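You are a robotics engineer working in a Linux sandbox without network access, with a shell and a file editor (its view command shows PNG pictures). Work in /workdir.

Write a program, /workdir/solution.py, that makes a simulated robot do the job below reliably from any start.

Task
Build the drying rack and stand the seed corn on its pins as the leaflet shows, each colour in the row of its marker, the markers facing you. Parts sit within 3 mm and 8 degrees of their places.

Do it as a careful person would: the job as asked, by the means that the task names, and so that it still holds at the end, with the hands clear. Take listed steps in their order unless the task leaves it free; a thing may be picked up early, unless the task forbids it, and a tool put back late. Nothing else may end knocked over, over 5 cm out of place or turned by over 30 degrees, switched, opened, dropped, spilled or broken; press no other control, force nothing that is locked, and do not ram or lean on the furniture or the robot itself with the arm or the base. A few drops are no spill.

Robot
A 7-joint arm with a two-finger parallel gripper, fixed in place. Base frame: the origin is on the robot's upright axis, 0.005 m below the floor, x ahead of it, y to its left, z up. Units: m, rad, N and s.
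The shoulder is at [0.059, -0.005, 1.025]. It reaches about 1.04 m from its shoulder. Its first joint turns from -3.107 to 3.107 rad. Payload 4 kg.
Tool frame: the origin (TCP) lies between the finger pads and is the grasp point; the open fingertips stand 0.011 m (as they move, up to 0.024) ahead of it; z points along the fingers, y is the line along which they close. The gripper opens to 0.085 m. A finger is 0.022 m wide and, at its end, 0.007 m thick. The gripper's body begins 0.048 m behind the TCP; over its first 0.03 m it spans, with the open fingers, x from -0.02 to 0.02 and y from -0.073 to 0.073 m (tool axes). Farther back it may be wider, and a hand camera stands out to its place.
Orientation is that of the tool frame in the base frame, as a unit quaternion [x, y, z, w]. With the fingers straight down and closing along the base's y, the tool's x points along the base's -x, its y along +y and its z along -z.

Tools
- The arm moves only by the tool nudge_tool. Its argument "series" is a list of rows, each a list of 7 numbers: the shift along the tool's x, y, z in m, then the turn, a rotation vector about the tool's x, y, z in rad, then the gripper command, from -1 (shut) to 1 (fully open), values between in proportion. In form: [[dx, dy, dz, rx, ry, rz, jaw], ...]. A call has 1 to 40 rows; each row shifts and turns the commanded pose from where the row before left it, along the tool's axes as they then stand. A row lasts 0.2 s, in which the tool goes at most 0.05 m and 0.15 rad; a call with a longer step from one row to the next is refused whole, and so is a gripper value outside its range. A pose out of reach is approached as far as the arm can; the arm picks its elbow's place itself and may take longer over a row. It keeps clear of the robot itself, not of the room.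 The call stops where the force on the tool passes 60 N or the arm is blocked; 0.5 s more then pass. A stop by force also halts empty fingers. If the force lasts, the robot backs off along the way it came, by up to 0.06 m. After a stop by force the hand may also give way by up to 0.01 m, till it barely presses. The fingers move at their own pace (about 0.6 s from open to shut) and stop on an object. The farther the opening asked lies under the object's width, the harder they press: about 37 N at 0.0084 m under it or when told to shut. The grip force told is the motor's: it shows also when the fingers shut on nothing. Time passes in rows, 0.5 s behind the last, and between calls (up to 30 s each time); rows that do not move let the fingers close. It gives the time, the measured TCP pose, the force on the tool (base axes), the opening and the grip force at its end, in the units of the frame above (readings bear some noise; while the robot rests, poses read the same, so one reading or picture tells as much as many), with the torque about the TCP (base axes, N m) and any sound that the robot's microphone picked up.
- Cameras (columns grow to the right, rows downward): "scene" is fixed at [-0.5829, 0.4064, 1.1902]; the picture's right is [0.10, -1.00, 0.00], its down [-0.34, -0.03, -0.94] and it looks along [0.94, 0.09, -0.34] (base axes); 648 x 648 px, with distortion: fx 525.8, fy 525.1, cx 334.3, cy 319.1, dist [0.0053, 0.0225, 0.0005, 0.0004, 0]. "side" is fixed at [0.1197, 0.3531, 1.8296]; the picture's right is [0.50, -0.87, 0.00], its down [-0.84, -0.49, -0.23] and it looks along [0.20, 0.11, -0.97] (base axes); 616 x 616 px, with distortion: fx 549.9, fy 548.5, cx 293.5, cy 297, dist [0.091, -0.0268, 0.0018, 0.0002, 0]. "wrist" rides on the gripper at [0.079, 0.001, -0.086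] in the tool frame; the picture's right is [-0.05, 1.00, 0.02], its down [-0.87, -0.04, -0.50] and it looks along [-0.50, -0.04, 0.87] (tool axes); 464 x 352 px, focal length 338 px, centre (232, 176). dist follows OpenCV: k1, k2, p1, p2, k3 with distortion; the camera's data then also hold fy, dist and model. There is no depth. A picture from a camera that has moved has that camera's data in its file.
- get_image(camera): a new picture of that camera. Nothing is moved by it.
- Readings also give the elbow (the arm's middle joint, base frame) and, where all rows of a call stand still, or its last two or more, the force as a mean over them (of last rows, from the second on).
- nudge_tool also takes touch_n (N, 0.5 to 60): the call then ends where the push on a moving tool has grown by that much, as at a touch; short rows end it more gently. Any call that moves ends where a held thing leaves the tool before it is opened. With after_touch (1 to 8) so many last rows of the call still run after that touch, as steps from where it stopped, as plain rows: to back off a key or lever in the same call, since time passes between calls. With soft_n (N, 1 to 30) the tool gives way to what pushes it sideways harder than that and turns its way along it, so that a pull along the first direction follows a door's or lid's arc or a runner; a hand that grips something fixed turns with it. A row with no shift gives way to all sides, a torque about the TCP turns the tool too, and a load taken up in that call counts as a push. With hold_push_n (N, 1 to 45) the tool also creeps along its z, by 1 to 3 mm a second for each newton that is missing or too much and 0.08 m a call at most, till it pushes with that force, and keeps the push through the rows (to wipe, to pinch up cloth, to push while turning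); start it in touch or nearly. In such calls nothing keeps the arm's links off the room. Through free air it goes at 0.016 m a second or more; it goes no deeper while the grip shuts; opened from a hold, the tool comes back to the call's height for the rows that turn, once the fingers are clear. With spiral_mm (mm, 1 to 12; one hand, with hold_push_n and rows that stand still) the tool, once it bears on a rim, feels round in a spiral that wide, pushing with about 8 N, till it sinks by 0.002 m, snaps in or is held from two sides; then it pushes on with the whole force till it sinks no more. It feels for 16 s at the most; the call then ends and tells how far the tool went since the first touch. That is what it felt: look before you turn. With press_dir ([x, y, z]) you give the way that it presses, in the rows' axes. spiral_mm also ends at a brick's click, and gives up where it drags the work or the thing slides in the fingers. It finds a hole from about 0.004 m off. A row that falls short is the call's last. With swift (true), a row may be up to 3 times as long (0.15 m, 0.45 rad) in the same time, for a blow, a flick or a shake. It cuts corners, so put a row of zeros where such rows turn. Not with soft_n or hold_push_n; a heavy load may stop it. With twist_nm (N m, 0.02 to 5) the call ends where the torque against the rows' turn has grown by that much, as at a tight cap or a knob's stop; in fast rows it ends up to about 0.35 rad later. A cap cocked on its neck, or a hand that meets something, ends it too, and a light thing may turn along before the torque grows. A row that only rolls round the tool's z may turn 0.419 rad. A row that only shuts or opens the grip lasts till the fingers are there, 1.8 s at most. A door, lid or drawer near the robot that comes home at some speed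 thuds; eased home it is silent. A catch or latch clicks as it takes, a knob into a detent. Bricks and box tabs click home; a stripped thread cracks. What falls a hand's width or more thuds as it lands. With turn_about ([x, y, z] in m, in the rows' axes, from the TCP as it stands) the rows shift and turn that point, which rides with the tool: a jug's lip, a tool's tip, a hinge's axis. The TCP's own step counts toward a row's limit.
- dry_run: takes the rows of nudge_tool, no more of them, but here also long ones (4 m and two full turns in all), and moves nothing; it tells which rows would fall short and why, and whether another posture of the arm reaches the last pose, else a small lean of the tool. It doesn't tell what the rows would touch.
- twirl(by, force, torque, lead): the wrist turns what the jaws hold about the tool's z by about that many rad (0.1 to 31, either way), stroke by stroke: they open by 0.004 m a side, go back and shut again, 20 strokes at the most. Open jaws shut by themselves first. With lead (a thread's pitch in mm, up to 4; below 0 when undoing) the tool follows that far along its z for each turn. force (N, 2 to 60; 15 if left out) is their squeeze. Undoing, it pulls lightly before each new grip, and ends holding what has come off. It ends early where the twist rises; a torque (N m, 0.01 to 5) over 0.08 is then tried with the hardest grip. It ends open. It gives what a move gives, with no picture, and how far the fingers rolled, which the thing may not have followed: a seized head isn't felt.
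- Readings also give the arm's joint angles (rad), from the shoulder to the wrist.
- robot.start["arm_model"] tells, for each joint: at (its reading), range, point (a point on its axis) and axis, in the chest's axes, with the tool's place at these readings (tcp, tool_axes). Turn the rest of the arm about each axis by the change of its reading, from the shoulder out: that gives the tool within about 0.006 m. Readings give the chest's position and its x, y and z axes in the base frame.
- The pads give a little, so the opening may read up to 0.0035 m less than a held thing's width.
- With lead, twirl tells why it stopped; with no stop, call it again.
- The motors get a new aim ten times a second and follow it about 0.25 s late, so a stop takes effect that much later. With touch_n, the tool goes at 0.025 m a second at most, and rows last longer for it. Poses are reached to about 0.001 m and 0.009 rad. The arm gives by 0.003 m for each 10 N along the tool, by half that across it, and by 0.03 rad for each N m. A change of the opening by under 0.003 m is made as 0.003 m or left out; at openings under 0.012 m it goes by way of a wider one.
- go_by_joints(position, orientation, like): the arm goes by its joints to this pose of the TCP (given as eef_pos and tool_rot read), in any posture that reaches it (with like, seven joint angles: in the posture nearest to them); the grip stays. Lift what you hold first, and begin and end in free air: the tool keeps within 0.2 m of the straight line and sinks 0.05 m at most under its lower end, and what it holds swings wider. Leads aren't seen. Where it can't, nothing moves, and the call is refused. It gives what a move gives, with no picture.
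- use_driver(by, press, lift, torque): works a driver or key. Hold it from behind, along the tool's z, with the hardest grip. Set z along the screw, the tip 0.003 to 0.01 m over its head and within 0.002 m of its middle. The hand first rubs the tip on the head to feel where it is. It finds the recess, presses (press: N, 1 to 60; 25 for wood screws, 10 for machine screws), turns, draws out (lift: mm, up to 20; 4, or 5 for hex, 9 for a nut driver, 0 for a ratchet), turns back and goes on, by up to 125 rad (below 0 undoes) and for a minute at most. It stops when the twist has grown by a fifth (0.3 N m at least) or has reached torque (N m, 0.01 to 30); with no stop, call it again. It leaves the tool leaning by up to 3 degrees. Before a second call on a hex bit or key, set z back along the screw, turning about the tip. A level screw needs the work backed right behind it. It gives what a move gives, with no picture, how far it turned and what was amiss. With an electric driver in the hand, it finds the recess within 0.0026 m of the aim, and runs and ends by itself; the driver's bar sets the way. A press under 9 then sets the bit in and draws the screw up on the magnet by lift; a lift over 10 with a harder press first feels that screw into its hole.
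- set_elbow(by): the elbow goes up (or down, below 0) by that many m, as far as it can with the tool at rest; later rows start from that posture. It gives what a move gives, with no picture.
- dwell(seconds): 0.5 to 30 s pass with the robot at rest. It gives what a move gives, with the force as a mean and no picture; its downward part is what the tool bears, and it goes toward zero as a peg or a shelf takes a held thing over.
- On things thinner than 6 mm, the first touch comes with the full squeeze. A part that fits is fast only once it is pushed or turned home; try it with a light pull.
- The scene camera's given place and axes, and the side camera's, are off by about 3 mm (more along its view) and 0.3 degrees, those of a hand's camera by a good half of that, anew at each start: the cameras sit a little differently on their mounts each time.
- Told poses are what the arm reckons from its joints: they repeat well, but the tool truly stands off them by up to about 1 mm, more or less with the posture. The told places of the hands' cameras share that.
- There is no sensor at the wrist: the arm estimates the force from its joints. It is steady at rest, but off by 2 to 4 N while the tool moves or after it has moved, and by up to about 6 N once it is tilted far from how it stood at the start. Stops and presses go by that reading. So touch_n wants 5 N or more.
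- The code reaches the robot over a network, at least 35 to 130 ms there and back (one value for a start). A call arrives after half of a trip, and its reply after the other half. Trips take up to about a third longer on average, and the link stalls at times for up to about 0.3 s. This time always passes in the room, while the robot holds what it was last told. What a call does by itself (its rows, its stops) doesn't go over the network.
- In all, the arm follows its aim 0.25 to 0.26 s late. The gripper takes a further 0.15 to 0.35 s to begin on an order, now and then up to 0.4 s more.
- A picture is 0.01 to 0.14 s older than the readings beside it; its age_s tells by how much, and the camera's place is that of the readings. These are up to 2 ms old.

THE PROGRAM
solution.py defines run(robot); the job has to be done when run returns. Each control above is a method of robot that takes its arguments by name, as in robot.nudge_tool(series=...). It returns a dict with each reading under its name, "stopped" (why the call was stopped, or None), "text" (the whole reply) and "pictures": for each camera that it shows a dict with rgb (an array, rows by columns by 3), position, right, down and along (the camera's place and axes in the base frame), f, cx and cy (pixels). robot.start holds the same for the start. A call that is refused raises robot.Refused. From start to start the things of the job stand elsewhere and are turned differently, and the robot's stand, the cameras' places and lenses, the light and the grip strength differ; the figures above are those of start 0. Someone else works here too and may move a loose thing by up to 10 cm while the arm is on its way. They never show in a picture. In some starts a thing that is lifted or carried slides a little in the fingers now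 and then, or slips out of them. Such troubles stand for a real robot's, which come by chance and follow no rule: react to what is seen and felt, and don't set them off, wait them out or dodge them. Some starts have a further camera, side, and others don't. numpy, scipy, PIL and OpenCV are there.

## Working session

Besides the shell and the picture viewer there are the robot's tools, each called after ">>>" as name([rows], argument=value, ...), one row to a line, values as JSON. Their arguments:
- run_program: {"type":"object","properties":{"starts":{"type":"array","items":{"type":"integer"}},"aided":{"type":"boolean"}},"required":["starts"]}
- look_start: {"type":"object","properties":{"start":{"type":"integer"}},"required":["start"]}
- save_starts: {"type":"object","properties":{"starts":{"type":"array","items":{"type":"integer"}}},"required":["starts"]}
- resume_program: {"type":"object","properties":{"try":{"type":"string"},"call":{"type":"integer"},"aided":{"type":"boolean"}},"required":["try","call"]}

Start 0 reads:
time: 0.0
eef_pos: [0.4, 0.1427, 0.9915]
tool_rot: [0.001, 1.0, 0.001, 0.001]
ft_force: [0.0, 0.0, 0.0]
torque: [0.0, 0.0, 0.0]
gripper_width: 0.0853
gripper_force: 0.0
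joint angles: [-0.239, 0.297, -0.808, 1.794, 0.234, 1.147, 2.498]
elbow: [0.174, -0.035, 1.4279]
chest position: [-0.0, -0.0001, 1.0247]
chest axes: [[1.0, 0.0, 0.0], [0.0, 1.0, 0.0], [0.0, 0.0, 1.0]]
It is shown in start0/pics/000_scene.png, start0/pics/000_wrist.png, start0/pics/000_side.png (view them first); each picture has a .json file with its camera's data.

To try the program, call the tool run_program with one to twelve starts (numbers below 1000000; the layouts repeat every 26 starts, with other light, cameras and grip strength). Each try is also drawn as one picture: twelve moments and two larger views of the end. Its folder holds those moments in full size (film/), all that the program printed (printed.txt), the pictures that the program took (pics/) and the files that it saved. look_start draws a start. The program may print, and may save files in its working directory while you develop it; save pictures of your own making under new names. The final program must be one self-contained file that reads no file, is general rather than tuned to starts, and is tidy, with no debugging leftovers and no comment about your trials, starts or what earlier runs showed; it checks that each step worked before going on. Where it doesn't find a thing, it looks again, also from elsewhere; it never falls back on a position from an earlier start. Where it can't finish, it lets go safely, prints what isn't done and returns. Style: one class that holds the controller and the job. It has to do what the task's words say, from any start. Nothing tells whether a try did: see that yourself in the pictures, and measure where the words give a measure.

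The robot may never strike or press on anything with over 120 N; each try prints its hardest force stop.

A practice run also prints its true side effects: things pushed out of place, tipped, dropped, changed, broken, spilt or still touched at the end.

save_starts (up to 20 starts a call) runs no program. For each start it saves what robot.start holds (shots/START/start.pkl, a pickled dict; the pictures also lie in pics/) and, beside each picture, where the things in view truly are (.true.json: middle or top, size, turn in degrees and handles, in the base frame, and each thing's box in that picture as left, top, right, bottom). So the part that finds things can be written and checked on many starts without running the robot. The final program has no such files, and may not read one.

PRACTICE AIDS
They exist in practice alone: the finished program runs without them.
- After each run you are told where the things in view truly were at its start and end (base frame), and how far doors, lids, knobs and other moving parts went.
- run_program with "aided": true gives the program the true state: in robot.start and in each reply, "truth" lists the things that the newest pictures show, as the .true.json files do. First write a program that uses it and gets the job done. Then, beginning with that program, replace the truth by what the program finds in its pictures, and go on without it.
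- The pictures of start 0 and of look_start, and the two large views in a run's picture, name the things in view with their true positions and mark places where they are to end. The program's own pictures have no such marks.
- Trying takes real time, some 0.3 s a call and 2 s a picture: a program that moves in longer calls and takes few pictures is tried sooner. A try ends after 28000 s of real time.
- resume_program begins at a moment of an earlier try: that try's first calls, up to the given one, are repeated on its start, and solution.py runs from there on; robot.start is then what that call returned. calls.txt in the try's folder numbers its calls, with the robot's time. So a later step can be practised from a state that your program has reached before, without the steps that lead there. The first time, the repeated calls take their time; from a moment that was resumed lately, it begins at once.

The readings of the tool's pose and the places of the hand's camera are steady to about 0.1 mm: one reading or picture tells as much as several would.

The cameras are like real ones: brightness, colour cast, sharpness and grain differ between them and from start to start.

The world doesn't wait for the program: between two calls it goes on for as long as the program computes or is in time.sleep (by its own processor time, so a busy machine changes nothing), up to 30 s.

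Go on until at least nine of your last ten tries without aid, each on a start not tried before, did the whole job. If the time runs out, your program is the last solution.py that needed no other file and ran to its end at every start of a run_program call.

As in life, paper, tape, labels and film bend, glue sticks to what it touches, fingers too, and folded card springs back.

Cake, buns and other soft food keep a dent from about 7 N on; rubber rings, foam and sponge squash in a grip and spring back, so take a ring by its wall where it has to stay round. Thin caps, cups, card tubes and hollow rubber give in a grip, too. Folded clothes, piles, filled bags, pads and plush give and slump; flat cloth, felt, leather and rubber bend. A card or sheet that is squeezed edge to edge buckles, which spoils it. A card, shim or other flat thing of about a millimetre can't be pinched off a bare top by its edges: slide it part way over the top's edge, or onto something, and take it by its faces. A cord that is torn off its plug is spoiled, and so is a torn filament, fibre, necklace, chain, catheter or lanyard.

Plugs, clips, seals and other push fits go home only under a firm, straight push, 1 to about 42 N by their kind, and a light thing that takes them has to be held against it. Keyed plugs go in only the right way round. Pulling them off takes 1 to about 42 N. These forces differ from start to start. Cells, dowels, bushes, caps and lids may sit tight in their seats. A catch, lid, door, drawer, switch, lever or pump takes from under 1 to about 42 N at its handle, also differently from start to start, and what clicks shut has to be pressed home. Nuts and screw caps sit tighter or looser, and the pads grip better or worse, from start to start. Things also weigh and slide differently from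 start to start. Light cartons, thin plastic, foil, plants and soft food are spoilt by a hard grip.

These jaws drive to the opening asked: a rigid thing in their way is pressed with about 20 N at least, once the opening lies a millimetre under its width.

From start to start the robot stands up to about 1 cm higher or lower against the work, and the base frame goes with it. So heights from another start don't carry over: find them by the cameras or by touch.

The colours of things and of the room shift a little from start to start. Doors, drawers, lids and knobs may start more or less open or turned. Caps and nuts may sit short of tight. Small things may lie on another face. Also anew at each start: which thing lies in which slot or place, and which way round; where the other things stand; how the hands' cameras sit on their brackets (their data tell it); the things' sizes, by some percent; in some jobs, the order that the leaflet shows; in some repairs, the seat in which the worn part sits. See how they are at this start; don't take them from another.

```bash
cd /workdir; ls -laR . | head -50; cat start0/pics/*.json; nproc; free -g
```

```text
.:
total 16
drwxr-xr-x  4 agent agent 4096 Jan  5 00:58 .
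drwxr-xr-x 22 root  root  4096 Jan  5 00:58 ..
drwxr-xr-x  2 agent agent 4096 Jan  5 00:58 pics
drwxr-xr-x  3 agent agent 4096 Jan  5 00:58 start0

./pics:
total 8
drwxr-xr-x 2 agent agent 4096 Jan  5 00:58 .
drwxr-xr-x 4 agent agent 4096 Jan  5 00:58 ..

./start0:
total 12
drwxr-xr-x 3 agent agent 4096 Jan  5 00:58 .
drwxr-xr-x 4 agent agent 4096 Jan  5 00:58 ..
drwxr-xr-x 2 agent agent 4096 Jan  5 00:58 pics

./start0/pics:
total 1484
drwxr-xr-x 2 agent agent   4096 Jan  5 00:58 .
drwxr-xr-x 3 agent agent   4096 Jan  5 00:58 ..
-rw-r--r-- 1 agent agent    276 Jan  1  1970 000_scene.json
-rw-r--r-- 1 agent agent 645861 Jan  1  1970 000_scene.png
-rw-r--r-- 1 agent agent    275 Jan  1  1970 000_side.json
-rw-r--r-- 1 agent agent 628623 Jan  1  1970 000_side.png
-rw-r--r-- 1 agent agent    199 Jan  1  1970 000_wrist.json
-rw-r--r-- 1 agent agent 219441 Jan  1  1970 000_wrist.png
{"position": [-0.5829, 0.4064, 1.1902], "right": [0.0962, -0.9954, 0.0], "down": [-0.3409, -0.0329, -0.9395], "along": [0.9352, 0.0904, -0.3425], "f": 525.8, "cx": 334.3, "cy": 319.1, "fy": 525.1, "dist": [0.0053, 0.0225, 0.0005, 0.0004, 0], "model": "radial", "age_s": 0.093}{"position": [0.1197, 0.3531, 1.8296], "right": [0.4987, -0.8667, 0.0], "down": [-0.8443, -0.4858, -0.2262], "along": [0.1961, 0.1128, -0.9741], "f": 549.9, "cx": 293.5, "cy": 297.0, "fy": 548.5, "dist": [0.091, -0.0268, 0.0018, 0.0002, 0], "model": "radial", "age_s": 0.062}{"position": [0.3201, 0.142, 1.0769], "right": [0.0567, 0.9982, -0.0149], "down": [0.8645, -0.0417, 0.5009], "along": [0.4993, -0.0413, -0.8654], "f": 338.1, "cx": 232.0, "cy": 176.0, "age_s": 0.036}2
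               total        used        free      shared  buff/cache   available
Mem:               3           0           3           0           0           3
Swap:              0           0           0
```

View /workdir/start0/pics/000_scene.png

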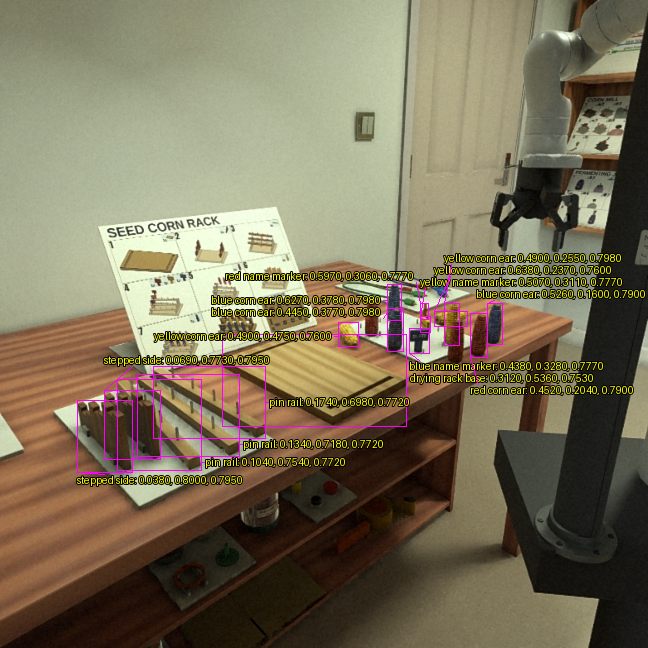

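View /workdir/start0/pics/000_wrist.png

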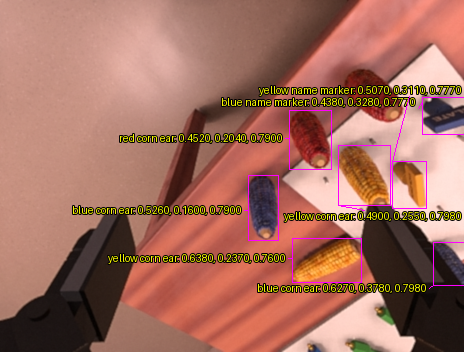

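View /workdir/start0/pics/000_side.png

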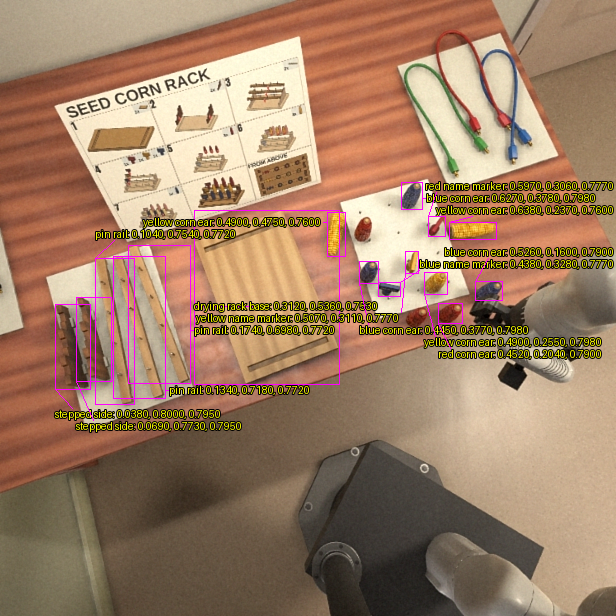

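>>> save_starts(starts=[0,1,2,3,4,5,6,7,8,9,10,11,12])

```text
shots/0: start.pkl, pics/000_scene.true.json, pics/000_wrist.true.json, pics/000_side.true.json
shots/1: start.pkl, pics/000_scene.true.json, pics/000_wrist.true.json, pics/000_side.true.json
shots/2: start.pkl, pics/000_scene.true.json, pics/000_wrist.true.json, pics/000_side.true.json
shots/3: start.pkl, pics/000_scene.true.json, pics/000_wrist.true.json, pics/000_side.true.json
shots/4: start.pkl, pics/000_scene.true.json, pics/000_wrist.true.json, pics/000_side.true.json
shots/5: start.pkl, pics/000_scene.true.json, pics/000_wrist.true.json, pics/000_side.true.json
shots/6: start.pkl, pics/000_scene.true.json, pics/000_wrist.true.json, pics/000_side.true.json
shots/7: start.pkl, pics/000_scene.true.json, pics/000_wrist.true.json, pics/000_side.true.json
shots/8: start.pkl, pics/000_scene.true.json, pics/000_wrist.true.json, pics/000_side.true.json
shots/9: start.pkl, pics/000_scene.true.json, pics/000_wrist.true.json, pics/000_side.true.json
shots/10: start.pkl, pics/000_scene.true.json, pics/000_wrist.true.json, pics/000_side.true.json
shots/11: start.pkl, pics/000_scene.true.json, pics/000_wrist.true.json, pics/000_side.true.json
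shots/12: start.pkl, pics/000_scene.true.json, pics/000_wrist.true.json, pics/000_side.true.json
```

```bash
cd /workdir; ls shots/0 shots/0/pics; cat shots/0/pics/000_side.true.json; python3 -c "
import pickle
d=pickle.load(open('shots/0/start.pkl','rb'))
for k,v in d.items():
    if k!='pictures': print(k,v)
for k,v in d['pictures'].items():
    print(k,{a:(b if a!='rgb' else b.shape) for a,b in v.items()})
"; python3 -V; pip list 2>/dev/null
```

```text
shots/0:
pics
start.pkl

shots/0/pics:
000_scene.json
000_scene.png
000_scene.true.json
000_side.json
000_side.png
000_side.true.json
000_wrist.json
000_wrist.png
000_wrist.true.json
{"time_s": 0.0, "things": [{"name": "drying rack base", "centre": [0.312, 0.536, 0.753], "size": [0.307, 0.192, 0.017], "yaw": -129.0, "tilt": 0, "foot_top_z": [0.745, 0.762], "box": [194, 210, 339, 384]}, {"name": "stepped side", "centre": [0.038, 0.8, 0.795], "size": [0.01, 0.163, 0.084], "yaw": 139.0, "tilt": 0, "foot_top_z": [0.752, 0.837], "box": [55, 304, 90, 389]}, {"name": "stepped side", "centre": [0.069, 0.773, 0.795], "size": [0.01, 0.163, 0.084], "yaw": 139.0, "tilt": 0, "foot_top_z": [0.752, 0.837], "box": [76, 297, 111, 381]}, {"name": "pin rail", "centre": [0.104, 0.754, 0.772], "size": [0.292, 0.017, 0.038], "yaw": -136.0, "tilt": 0, "foot_top_z": [0.752, 0.791], "box": [95, 258, 134, 404]}, {"name": "blue name marker", "centre": [0.438, 0.328, 0.777], "size": [0.04, 0.017, 0.049], "yaw": -72.0, "tilt": 0, "foot_top_z": [0.752, 0.801], "box": [378, 282, 400, 296]}, {"name": "blue corn ear", "centre": [0.627, 0.378, 0.798], "size": [0.031, 0.031, 0.091], "yaw": -32.0, "tilt": 0, "foot_top_z": [0.752, 0.844], "box": [401, 182, 422, 209]}, {"name": "blue corn ear", "centre": [0.526, 0.16, 0.79], "size": [0.031, 0.031, 0.091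], "yaw": 2.0, "tilt": 0, "foot_top_z": [0.745, 0.836], "box": [475, 281, 502, 300]}, {"name": "blue corn ear", "centre": [0.445, 0.377, 0.798], "size": [0.031, 0.031, 0.091], "yaw": 4.0, "tilt": 0, "foot_top_z": [0.752, 0.844], "box": [359, 261, 378, 283]}, {"name": "pin rail", "centre": [0.134, 0.718, 0.772], "size": [0.292, 0.017, 0.038], "yaw": -131.0, "tilt": 0, "foot_top_z": [0.752, 0.791], "box": [113, 256, 165, 398]}, {"name": "yellow name marker", "centre": [0.507, 0.311, 0.777], "size": [0.04, 0.017, 0.049], "yaw": 17.0, "tilt": 0, "foot_top_z": [0.752, 0.801], "box": [405, 251, 418, 273]}, {"name": "yellow corn ear", "centre": [0.49, 0.475, 0.76], "size": [0.031, 0.031, 0.091], "yaw": 111.0, "tilt": 92, "foot_top_z": [0.736, 0.783], "box": [327, 212, 345, 256]}, {"name": "yellow corn ear", "centre": [0.638, 0.237, 0.76], "size": [0.031, 0.031, 0.091], "yaw": -143.0, "tilt": 92, "foot_top_z": [0.738, 0.781], "box": [449, 222, 496, 239]}, {"name": "yellow corn ear", "centre": [0.49, 0.255, 0.798], "size": [0.031, 0.031, 0.091], "yaw": -11.0, "tilt": 0, "foot_top_z": [0.752, 0.844], "box": [424, 272, 447, 294]}, {"name": "pin rail", "centre": [0.174, 0.698, 0.772], "size": [0.292, 0.017, 0.038], "yaw": -127.0, "tilt": 0, "foot_top_z": [0.752, 0.791], "box": [128, 245, 190, 383]}, {"name": "red name marker", "centre": [0.597, 0.306, 0.777], "size": [0.04, 0.017, 0.049], "yaw": 175.0, "tilt": 0, "foot_top_z": [0.752, 0.801], "box": [428, 216, 445, 236]}, {"name": "red corn ear", "centre": [0.452, 0.204, 0.79], "size": [0.031, 0.031, 0.091], "yaw": -19.0, "tilt": 0, "foot_top_z": [0.745, 0.836], "box": [438, 303, 462, 323]}]}stopped None
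text time: 0.0
eef_pos: [0.4, 0.1427, 0.9915]
tool_rot: [0.001, 1.0, 0.001, 0.001]
ft_force: [0.0, 0.0, 0.0]
torque: [0.0, 0.0, 0.0]
gripper_width: 0.0853
gripper_force: 0.0
joint angles: [-0.239, 0.297, -0.808, 1.794, 0.234, 1.147, 2.498]
elbow: [0.174, -0.035, 1.4279]
chest position: [-0.0, -0.0001, 1.0247]
chest axes: [[1.0, 0.0, 0.0], [0.0, 1.0, 0.0], [0.0, 0.0, 1.0]]
time 0.0
eef_pos [0.4, 0.1427, 0.9915]
tool_rot [0.001, 1.0, 0.001, 0.001]
ft_force [0.0, 0.0, 0.0]
torque [0.0, 0.0, 0.0]
gripper_width 0.0853
gripper_force 0.0
joint angles [-0.239, 0.297, -0.808, 1.794, 0.234, 1.147, 2.498]
elbow [0.174, -0.035, 1.4279]
chest position [-0.0, -0.0001, 1.0247]
chest axes [[1.0, 0.0, 0.0], [0.0, 1.0, 0.0], [0.0, 0.0, 1.0]]
arm_model {'at': [-0.23981, 0.29706, -0.80756, 1.7949, 0.2337, 1.14668, 2.49739], 'range': [[-3.05433, 3.05433], [-2.19911, 2.19911], [-3.05433, 3.05433], [0.03491, 2.53073], [-3.05433, 3.05433], [-2.04204, 2.04204], [-3.05433, 3.05433]], 'point': [[0.06, 0.0, -0.1284], [0.0587, -0.0052, 0.0], [0.117, -0.026, 0.2012], [0.1736, -0.0353, 0.4037], [0.3226, 0.0839, 0.3196], [0.3998, 0.142, 0.2762], [0.3999, 0.1424, 0.1087]], 'axis': [[0.0, 0.0, 1.0], [0.2375, 0.9714, 0.0], [-0.2843, 0.0695, -0.9562], [-0.507, 0.8356, 0.2115], [-0.7302, -0.5468, 0.4098], [-0.5993, 0.8005, 0.0003], [-0.0014, -0.0014, 1.0]], 'slides': [False, False, False, False, False, False, False], 'tcp': [0.4001, 0.1426, -0.0333], 'tool_axes': [[-1.0, 0.0016, -0.0014], [0.0016, 1.0, 0.0014], [0.0014, 0.0014, -1.0]]}
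scene {'position': array([-0.5829,  0.4064,  1.1902]), 'right': array([ 0.0962, -0.9954,  0.    ]), 'down': array([-0.3409, -0.0329, -0.9395]), 'along': array([ 0.9352,  0.0904, -0.3425]), 'f': 525.8, 'cx': 334.3, 'cy': 319.1, 'fy': 525.1, 'dist': array([0.0053, 0.0225, 0.0005, 0.0004, 0.    ]), 'model': 'radial', 'age_s': 0.093, 'rgb': (648, 648, 3)}
wrist {'position': array([0.3201, 0.142 , 1.0769]), 'right': array([ 0.0567,  0.9982, -0.0149]), 'down': array([ 0.8645, -0.0417,  0.5009]), 'along': array([ 0.4993, -0.0413, -0.8654]), 'f': 338.1, 'cx': 232.0, 'cy': 176.0, 'age_s': 0.036, 'rgb': (352, 464, 3)}
side {'position': array([0.1197, 0.3531, 1.8296]), 'right': array([ 0.4987, -0.8667,  0.    ]), 'down': array([-0.8443, -0.4858, -0.2262]), 'along': array([ 0.1961,  0.1128, -0.9741]), 'f': 549.9, 'cx': 293.5, 'cy': 297.0, 'fy': 548.5, 'dist': array([ 0.091 , -0.0268,  0.0018,  0.0002,  0.    ]), 'model': 'radial', 'age_s': 0.062, 'rgb': (616, 616, 3)}
Python 3.13.15
```

>>> save_starts(starts=[13,14,15,16,17,18,19,20,21,22,23,24,25])

```text
shots/13: start.pkl, pics/000_scene.true.json, pics/000_wrist.true.json, pics/000_side.true.json
shots/14: start.pkl, pics/000_scene.true.json, pics/000_wrist.true.json, pics/000_side.true.json
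shots/15: start.pkl, pics/000_scene.true.json, pics/000_wrist.true.json, pics/000_side.true.json
shots/16: start.pkl, pics/000_scene.true.json, pics/000_wrist.true.json, pics/000_side.true.json
shots/17: start.pkl, pics/000_scene.true.json, pics/000_wrist.true.json, pics/000_side.true.json
shots/18: start.pkl, pics/000_scene.true.json, pics/000_wrist.true.json, pics/000_side.true.json
shots/19: start.pkl, pics/000_scene.true.json, pics/000_wrist.true.json, pics/000_side.true.json
shots/20: start.pkl, pics/000_scene.true.json, pics/000_wrist.true.json, pics/000_side.true.json
shots/21: start.pkl, pics/000_scene.true.json, pics/000_wrist.true.json, pics/000_side.true.json
shots/22: start.pkl, pics/000_scene.true.json, pics/000_wrist.true.json, pics/000_side.true.json
shots/23: start.pkl, pics/000_scene.true.json, pics/000_wrist.true.json, pics/000_side.true.json
shots/24: start.pkl, pics/000_scene.true.json, pics/000_wrist.true.json, pics/000_side.true.json
shots/25: start.pkl, pics/000_scene.true.json, pics/000_wrist.true.json, pics/000_side.true.json
```

```bash
cd /workdir; mkdir -p v; python3 -c "
import pickle, numpy as np, cv2, scipy
print(cv2.__version__, scipy.__version__, np.__version__)
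for s in range(26):
    d=pickle.load(open(f'shots/{s}/start.pkl','rb'))
    print(s,d['eef_pos'],d['tool_rot'],d['chest position'],d['joint angles'])
    for k,v in d['pictures'].items(): print('    ',k,v['position'],v['along'],v['f'],v['rgb'].shape)
for cam in ['side','scene']:
  for g in range(0,26,9):
    ims=[]
    for s in range(g,g+9):
        if s<26:
            d=pickle.load(open(f'shots/{s}/start.pkl','rb'))
        if s<26 and cam in d['pictures']:
            im=cv2.resize(d['pictures'][cam]['rgb'][:,:,::-1].copy(),(616,616))
            cv2.putText(im,str(s),(10,40),0,1.2,(0,255,255),2)
        else: im=np.zeros((616,616,3),np.uint8)
        ims.append(im)
    cv2.imwrite(f'v/{cam}{g}.png',np.vstack([np.hstack(ims[i:i+3]) for i in (0,3,6)]))
"; which gcc g++ cc; python3 -c "import numba"; python3 -c "import mujoco"; python3 -c "import sklearn"; python3 -c "import matplotlib"
```

```text
4.12.0 1.16.1 2.3.5
0 [0.4, 0.1427, 0.9915] [0.001, 1.0, 0.001, 0.001] [-0.0, -0.0001, 1.0247] [-0.239, 0.297, -0.808, 1.794, 0.234, 1.147, 2.498]
     scene [-0.5829  0.4064  1.1902] [ 0.9352  0.0904 -0.3425] 525.8 (648, 648, 3)
     wrist [0.3201 0.142  1.0769] [ 0.4993 -0.0413 -0.8654] 338.1 (352, 464, 3)
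     side [0.1197 0.3531 1.8296] [ 0.1961  0.1128 -0.9741] 549.9 (616, 616, 3)
1 [0.4819, -0.1029, 1.0054] [0.0, 1.0, 0.0, 0.0] [0.0, 0.0, 1.0248] [0.279, 0.387, 0.745, 1.602, -0.272, 1.258, -2.63]
     scene [ 0.5515 -0.6505  1.0756] [-0.0583  0.9704 -0.2342] 596.7 (648, 648, 3)
     wrist [ 0.401  -0.1045  1.0864] [ 0.4683  0.0475 -0.8823] 367.4 (352, 464, 3)
     side [0.2042 0.0423 2.1813] [ 0.1471  0.1612 -0.9759] 801.4 (616, 616, 3)
2 [0.3723, 0.3039, 0.9919] [-0.001, 1.0, 0.001, 0.001] [-0.0, -0.0001, 1.0246] [0.668, 0.356, -0.14, 1.604, 0.052, 1.183, 2.325]
     scene [ 1.0495 -0.5259  1.2537] [-0.5119  0.7996 -0.314 ] 910.3 (648, 648, 3)
     wrist [0.2942 0.3037 1.0752] [ 0.3817  0.0536 -0.9227] 292.1 (352, 464, 3)
     side [0.3429 0.2177 1.8137] [-0.0032  0.1748 -0.9846] 526.6 (616, 616, 3)
3 [0.3177, 0.2835, 1.0397] [0.001, 1.0, 0.001, -0.001] [0.0, -0.0, 1.0249] [0.791, 0.195, -0.045, 1.66, 0.007, 1.286, 2.302]
     scene [ 0.4224 -0.8331  1.3483] [ 0.0126  0.9233 -0.3839] 849.0 (648, 648, 3)
     wrist [0.2401 0.2792 1.1256] [ 0.3678  0.0635 -0.9277] 293.6 (352, 464, 3)
     side [0.0748 0.0757 2.1335] [ 0.2524  0.2548 -0.9335] 801.2 (616, 616, 3)
4 [0.5398, -0.0645, 1.0211] [-0.001, 1.0, 0.0, 0.001] [-0.0, 0.0, 1.0248] [0.586, 0.778, 1.47, 1.405, -0.775, 1.618, -2.344]
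     scene [ 0.4497 -0.5202  1.2572] [ 0.0388  0.8961 -0.4421] 623.0 (648, 648, 3)
     wrist [ 0.4621 -0.0714  1.1042] [ 0.4654 -0.041  -0.8842] 365.5 (352, 464, 3)
     side [0.4153 0.2784 1.8396] [-0.0252  0.0235 -0.9994] 544.3 (616, 616, 3)
5 [0.2926, 0.3549, 0.9926] [0.001, 1.0, 0.0, 0.0] [0.0, 0.0001, 1.0247] [0.981, 0.325, -0.01, 1.642, 0.003, 1.173, 2.15]
     scene [ 0.8431 -0.2367  1.1004] [-0.6028  0.7467 -0.2812] 589.4 (648, 648, 3)
     wrist [0.2144 0.3491 1.0771] [ 0.4074  0.052  -0.9117] 317.7 (352, 464, 3)
     side [0.2186 0.2796 1.8462] [ 0.0329  0.0891 -0.9955] 556.3 (616, 616, 3)
6 [0.4356, -0.1463, 1.0503] [0.001, 1.0, 0.001, -0.001] [-0.0, -0.0001, 1.0248] [0.023, 0.246, 0.513, 1.588, -0.124, 1.342, -2.637]
     scene [ 0.6972 -0.5105  1.268 ] [-0.1669  0.8749 -0.4546] 623.8 (648, 648, 3)
     wrist [ 0.3525 -0.1456  1.1359] [ 0.355   0.0066 -0.9349] 346.1 (352, 464, 3)
     side [0.3205 0.132  1.8267] [ 0.1645  0.1622 -0.973 ] 549.1 (616, 616, 3)
7 [0.4456, 0.3111, 0.9871] [0.0, 1.0, 0.0, 0.0] [0.0, 0.0002, 1.0246] [0.56, 0.499, -0.187, 1.4, 0.093, 1.251, 2.389]
     scene [-0.3822  0.4295  1.2507] [ 0.9042 -0.1075 -0.4133] 686.4 (648, 648, 3)
     wrist [0.366  0.3105 1.0706] [ 0.4077  0.0706 -0.9104] 318.0 (352, 464, 3)
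     side [0.2843 0.1123 1.8226] [ 0.166   0.1313 -0.9774] 575.5 (616, 616, 3)
8 [0.4835, 0.2486, 0.9865] [0.0, 1.0, 0.001, -0.001] [-0.0001, 0.0001, 1.0247] [0.22, 0.532, -0.503, 1.41, 0.257, 1.264, 2.4]
     scene [ 0.9279 -0.7872  1.1798] [-0.4376  0.8595 -0.2641] 868.4 (648, 648, 3)
     wrist [0.4017 0.2523 1.0678] [ 0.4041  0.0643 -0.9125] 362.9 (352, 464, 3)
     side [0.0102 0.2749 1.8264] [ 0.3055  0.1087 -0.946 ] 563.3 (616, 616, 3)
9 [0.2228, 0.4023, 1.0209] [0.0, 1.0, 0.0, 0.0] [0.0002, -0.0001, 1.0246] [1.148, 0.325, -0.047, 1.548, 0.016, 1.269, 1.943]
     scene [ 0.7501 -0.7872  1.347 ] [-0.2743  0.8861 -0.3736] 801.1 (648, 648, 3)
     wrist [0.1456 0.4047 1.1077] [ 0.3934 -0.0111 -0.9193] 300.5 (352, 464, 3)
     side [0.1685 0.118  1.8645] [ 0.1049  0.2153 -0.9709] 554.2 (616, 616, 3)
10 [0.4063, 0.3074, 1.0463] [0.001, 1.0, 0.001, 0.0] [0.0, -0.0001, 1.0247] [0.658, 0.379, -0.096, 1.388, 0.035, 1.375, 2.386]
     scene [ 0.8869 -0.6759  1.3039] [-0.4162  0.839  -0.3504] 884.3 (648, 648, 3)
     wrist [0.3266 0.3069 1.1281] [ 0.4001 -0.0545 -0.9149] 361.8 (352, 464, 3)
     side [ 0.3068 -0.0502  2.151 ] [-0.0027  0.3074 -0.9516] 672.3 (616, 616, 3)
11 [0.4994, 0.1484, 1.018] [0.0, 1.0, 0.001, 0.001] [-0.0, 0.0001, 1.025] [-0.178, 0.513, -0.813, 1.436, 0.374, 1.347, 2.491]
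     scene [ 0.9214 -0.1378  1.2406] [-0.6109  0.6382 -0.4685] 591.9 (648, 648, 3)
     wrist [0.4162 0.149  1.1   ] [ 4.826e-01 -3.000e-04 -8.758e-01] 309.2 (352, 464, 3)
     side [0.0503 0.4217 1.7799] [ 0.3039  0.0101 -0.9526] 568.0 (616, 616, 3)
12 [0.1981, 0.3828, 0.9826] [0.0, 1.0, 0.0, 0.0] [-0.0, 0.0001, 1.0247] [1.218, 0.297, -0.003, 1.719, 0.002, 1.126, 1.918]
     scene [ 0.542  -0.4735  1.2321] [-0.1082  0.8984 -0.4257] 629.5 (648, 648, 3)
     wrist [0.1182 0.3759 1.0657] [ 0.4467  0.004  -0.8947] 318.2 (352, 464, 3)
     side [-0.0161  0.2125  2.1198] [ 0.3148  0.0944 -0.9445] 731.4 (616, 616, 3)
13 [0.1276, 0.4243, 1.0595] [0.0, 1.0, -0.001, 0.0] [0.0003, -0.0001, 1.0246] [1.379, 0.293, -0.044, 1.464, 0.014, 1.384, 1.719]
     scene [ 1.0463 -0.259   1.1636] [-0.6974  0.6146 -0.3686] 643.7 (648, 648, 3)
     wrist [0.047  0.4168 1.1451] [ 0.4722  0.0556 -0.8798] 290.8 (352, 464, 3)
     side [0.4067 0.023  1.8073] [-0.0161  0.2431 -0.9699] 607.8 (616, 616, 3)
14 [0.537, 0.0822, 1.0046] [0.0, 1.0, 0.0, 0.0] [-0.0001, 0.0, 1.0248] [-0.37, 0.628, -0.962, 1.388, 0.511, 1.388, 2.55]
     scene [ 0.5638 -0.8129  1.3481] [-0.1695  0.9151 -0.3659] 910.3 (648, 648, 3)
     wrist [0.4536 0.0752 1.088 ] [ 0.5053 -0.0299 -0.8625] 318.7 (352, 464, 3)
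     side [0.0915 0.2482 1.8375] [ 0.2239  0.045  -0.9736] 501.7 (616, 616, 3)
15 [0.4495, 0.0969, 1.0321] [0.0, 1.0, 0.0, 0.0] [-0.0001, -0.0003, 1.0248] [-0.513, 0.443, -1.11, 1.6, 0.405, 1.351, 2.494]
     scene [ 0.9472 -0.5191  1.2901] [-0.5137  0.7774 -0.3631] 874.8 (648, 648, 3)
     wrist [0.3734 0.092  1.1144] [ 0.4335  0.0623 -0.899 ] 346.8 (352, 464, 3)
     side [0.0218 0.33   1.7787] [ 0.2147  0.0758 -0.9737] 517.7 (616, 616, 3)
16 [0.0969, 0.444, 1.0759] [0.0, 1.0, 0.0, 0.0] [-0.0002, 0.0, 1.0248] [1.487, 0.323, 0.002, 1.37, 0.0, 1.447, 1.656]
     scene [ 0.7427 -0.5833  1.3666] [-0.3525  0.8335 -0.4255] 901.3 (648, 648, 3)
     wrist [0.0201 0.4452 1.1561] [ 0.4939 -0.0681 -0.8669] 344.6 (352, 464, 3)
     side [0.0205 0.2533 2.1439] [ 0.1895  0.1694 -0.9672] 758.9 (616, 616, 3)
17 [0.0414, 0.458, 1.0085] [0.0, 1.0, 0.0, 0.0] [-0.0, 0.0001, 1.0248] [1.587, 0.389, -0.031, 1.494, 0.012, 1.258, 1.522]
     scene [ 0.7394 -0.3181  1.1572] [-0.4473  0.825  -0.3455] 610.8 (648, 648, 3)
     wrist [-0.0419  0.4564  1.094 ] [ 0.4546 -0.0599 -0.8887] 297.1 (352, 464, 3)
     side [-0.108   0.2852  2.1522] [ 0.2685  0.1013 -0.9579] 825.7 (616, 616, 3)
18 [0.4215, 0.2401, 1.0951] [0.0, 1.0, 0.0, 0.0] [0.0002, 0.0001, 1.0249] [0.394, 0.305, -0.269, 1.347, 0.08, 1.499, 2.484]
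     scene [ 0.7555 -0.3586  1.2808] [-0.3575  0.8049 -0.4737] 630.4 (648, 648, 3)
     wrist [0.338  0.2341 1.1806] [ 0.3665 -0.002  -0.9304] 351.8 (352, 464, 3)
     side [0.473  0.3117 2.2111] [-0.0574  0.0128 -0.9983] 770.9 (616, 616, 3)
19 [0.3189, 0.4194, 0.9772] [0.001, 1.0, 0.001, 0.0] [-0.0, 0.0001, 1.0247] [0.998, 0.49, -0.028, 1.436, 0.014, 1.215, 2.114]
     scene [ 0.5454 -0.6701  1.2818] [-0.034   0.8781 -0.4774] 603.0 (648, 648, 3)
     wrist [0.2421 0.4238 1.0632] [ 0.4447  0.0449 -0.8945] 320.6 (352, 464, 3)
     side [0.1519 0.2681 1.8166] [ 0.3193 -0.0483 -0.9464] 552.2 (616, 616, 3)
20 [0.5216, 0.1524, 1.0813] [0.0, 1.0, 0.0, 0.001] [-0.0001, -0.0002, 1.0247] [-0.115, 0.529, -0.789, 1.189, 0.367, 1.564, 2.539]
     scene [ 0.424  -0.8157  1.3035] [-0.0845  0.9404 -0.3295] 892.4 (648, 648, 3)
     wrist [0.4424 0.1539 1.1615] [ 0.4764  0.0107 -0.8791] 292.0 (352, 464, 3)
     side [0.2929 0.118  1.8286] [-0.0442  0.2714 -0.9614] 628.1 (616, 616, 3)
21 [0.4249, -0.1761, 1.0617] [0.0, 1.0, 0.001, 0.0] [0.0001, -0.0, 1.0249] [0.208, 0.29, 0.888, 1.562, -0.229, 1.398, -2.442]
     scene [ 0.0164 -0.5304  1.153 ] [ 0.6086  0.7247 -0.323 ] 596.5 (648, 648, 3)
     wrist [ 0.3467 -0.1814  1.1463] [ 0.4825 -0.0322 -0.8753] 300.6 (352, 464, 3)
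     side [0.2965 0.3556 1.7945] [ 0.2288 -0.1863 -0.9555] 560.7 (616, 616, 3)
22 [0.4197, 0.1139, 1.0317] [-0.002, 1.0, 0.001, 0.0] [-0.0001, -0.0001, 1.0248] [-0.461, 0.335, -1.019, 1.674, 0.295, 1.297, 2.529]
     scene [ 0.4055 -0.6396  1.0918] [ 0.1532  0.953  -0.2615] 652.5 (648, 648, 3)
     wrist [0.3453 0.114  1.114 ] [ 0.4658 -0.0391 -0.884 ] 354.4 (352, 464, 3)
     side [0.2353 0.0026 2.1337] [ 0.1539  0.161  -0.9749] 776.2 (616, 616, 3)
23 [0.1759, 0.4256, 1.0324] [0.0, 1.0, 0.002, 0.0] [0.0001, -0.0001, 1.0249] [1.279, 0.332, -0.031, 1.501, 0.01, 1.307, 1.829]
     scene [ 0.5208 -0.3667  1.2249] [-0.2115  0.8933 -0.3965] 596.6 (648, 648, 3)
     wrist [0.0953 0.4236 1.1131] [ 0.3637  0.0544 -0.9299] 355.1 (352, 464, 3)
     side [0.1736 0.2694 1.8103] [ 0.0753  0.1796 -0.9808] 590.0 (616, 616, 3)
24 [0.0586, 0.4555, 1.0029] [0.0, 1.0, 0.0, -0.001] [0.0001, 0.0001, 1.0248] [1.541, 0.387, -0.042, 1.515, 0.016, 1.239, 1.557]
     scene [ 0.6741 -0.4532  1.1087] [-0.331   0.9067 -0.2614] 630.0 (648, 648, 3)
     wrist [-0.0151  0.4548  1.0834] [ 0.4266 -0.0287 -0.904 ] 333.0 (352, 464, 3)
     side [0.2866 0.1683 1.8288] [ 0.0043  0.1674 -0.9859] 576.1 (616, 616, 3)
25 [0.4478, 0.1028, 1.0854] [0.001, 1.0, 0.0, -0.001] [0.0002, -0.0, 1.0249] [-0.524, 0.431, -1.189, 1.461, 0.398, 1.517, 2.485]
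     scene [ 0.2782 -0.629   1.08  ] [ 0.1525  0.9597 -0.2359] 679.7 (648, 648, 3)
     wrist [0.373  0.104  1.1707] [ 0.5012 -0.0567 -0.8635] 338.0 (352, 464, 3)
     side [-0.0832  0.2719  1.7895] [ 0.426   0.0201 -0.9045] 577.9 (616, 616, 3)which: no gcc in (/usr/local/sbin:/usr/local/bin:/usr/sbin:/usr/bin:/sbin:/bin)
which: no g++ in (/usr/local/sbin:/usr/local/bin:/usr/sbin:/usr/bin:/sbin:/bin)
which: no cc in (/usr/local/sbin:/usr/local/bin:/usr/sbin:/usr/bin:/sbin:/bin)
Traceback (most recent call last):
  File "<string>", line 1, in <module>
    import numba
ModuleNotFoundError: No module named 'numba'
Traceback (most recent call last):
  File "<string>", line 1, in <module>
    import sklearn
ModuleNotFoundError: No module named 'sklearn'
Traceback (most recent call last):
  File "<string>", line 1, in <module>
    import matplotlib
ModuleNotFoundError: No module named 'matplotlib'
```

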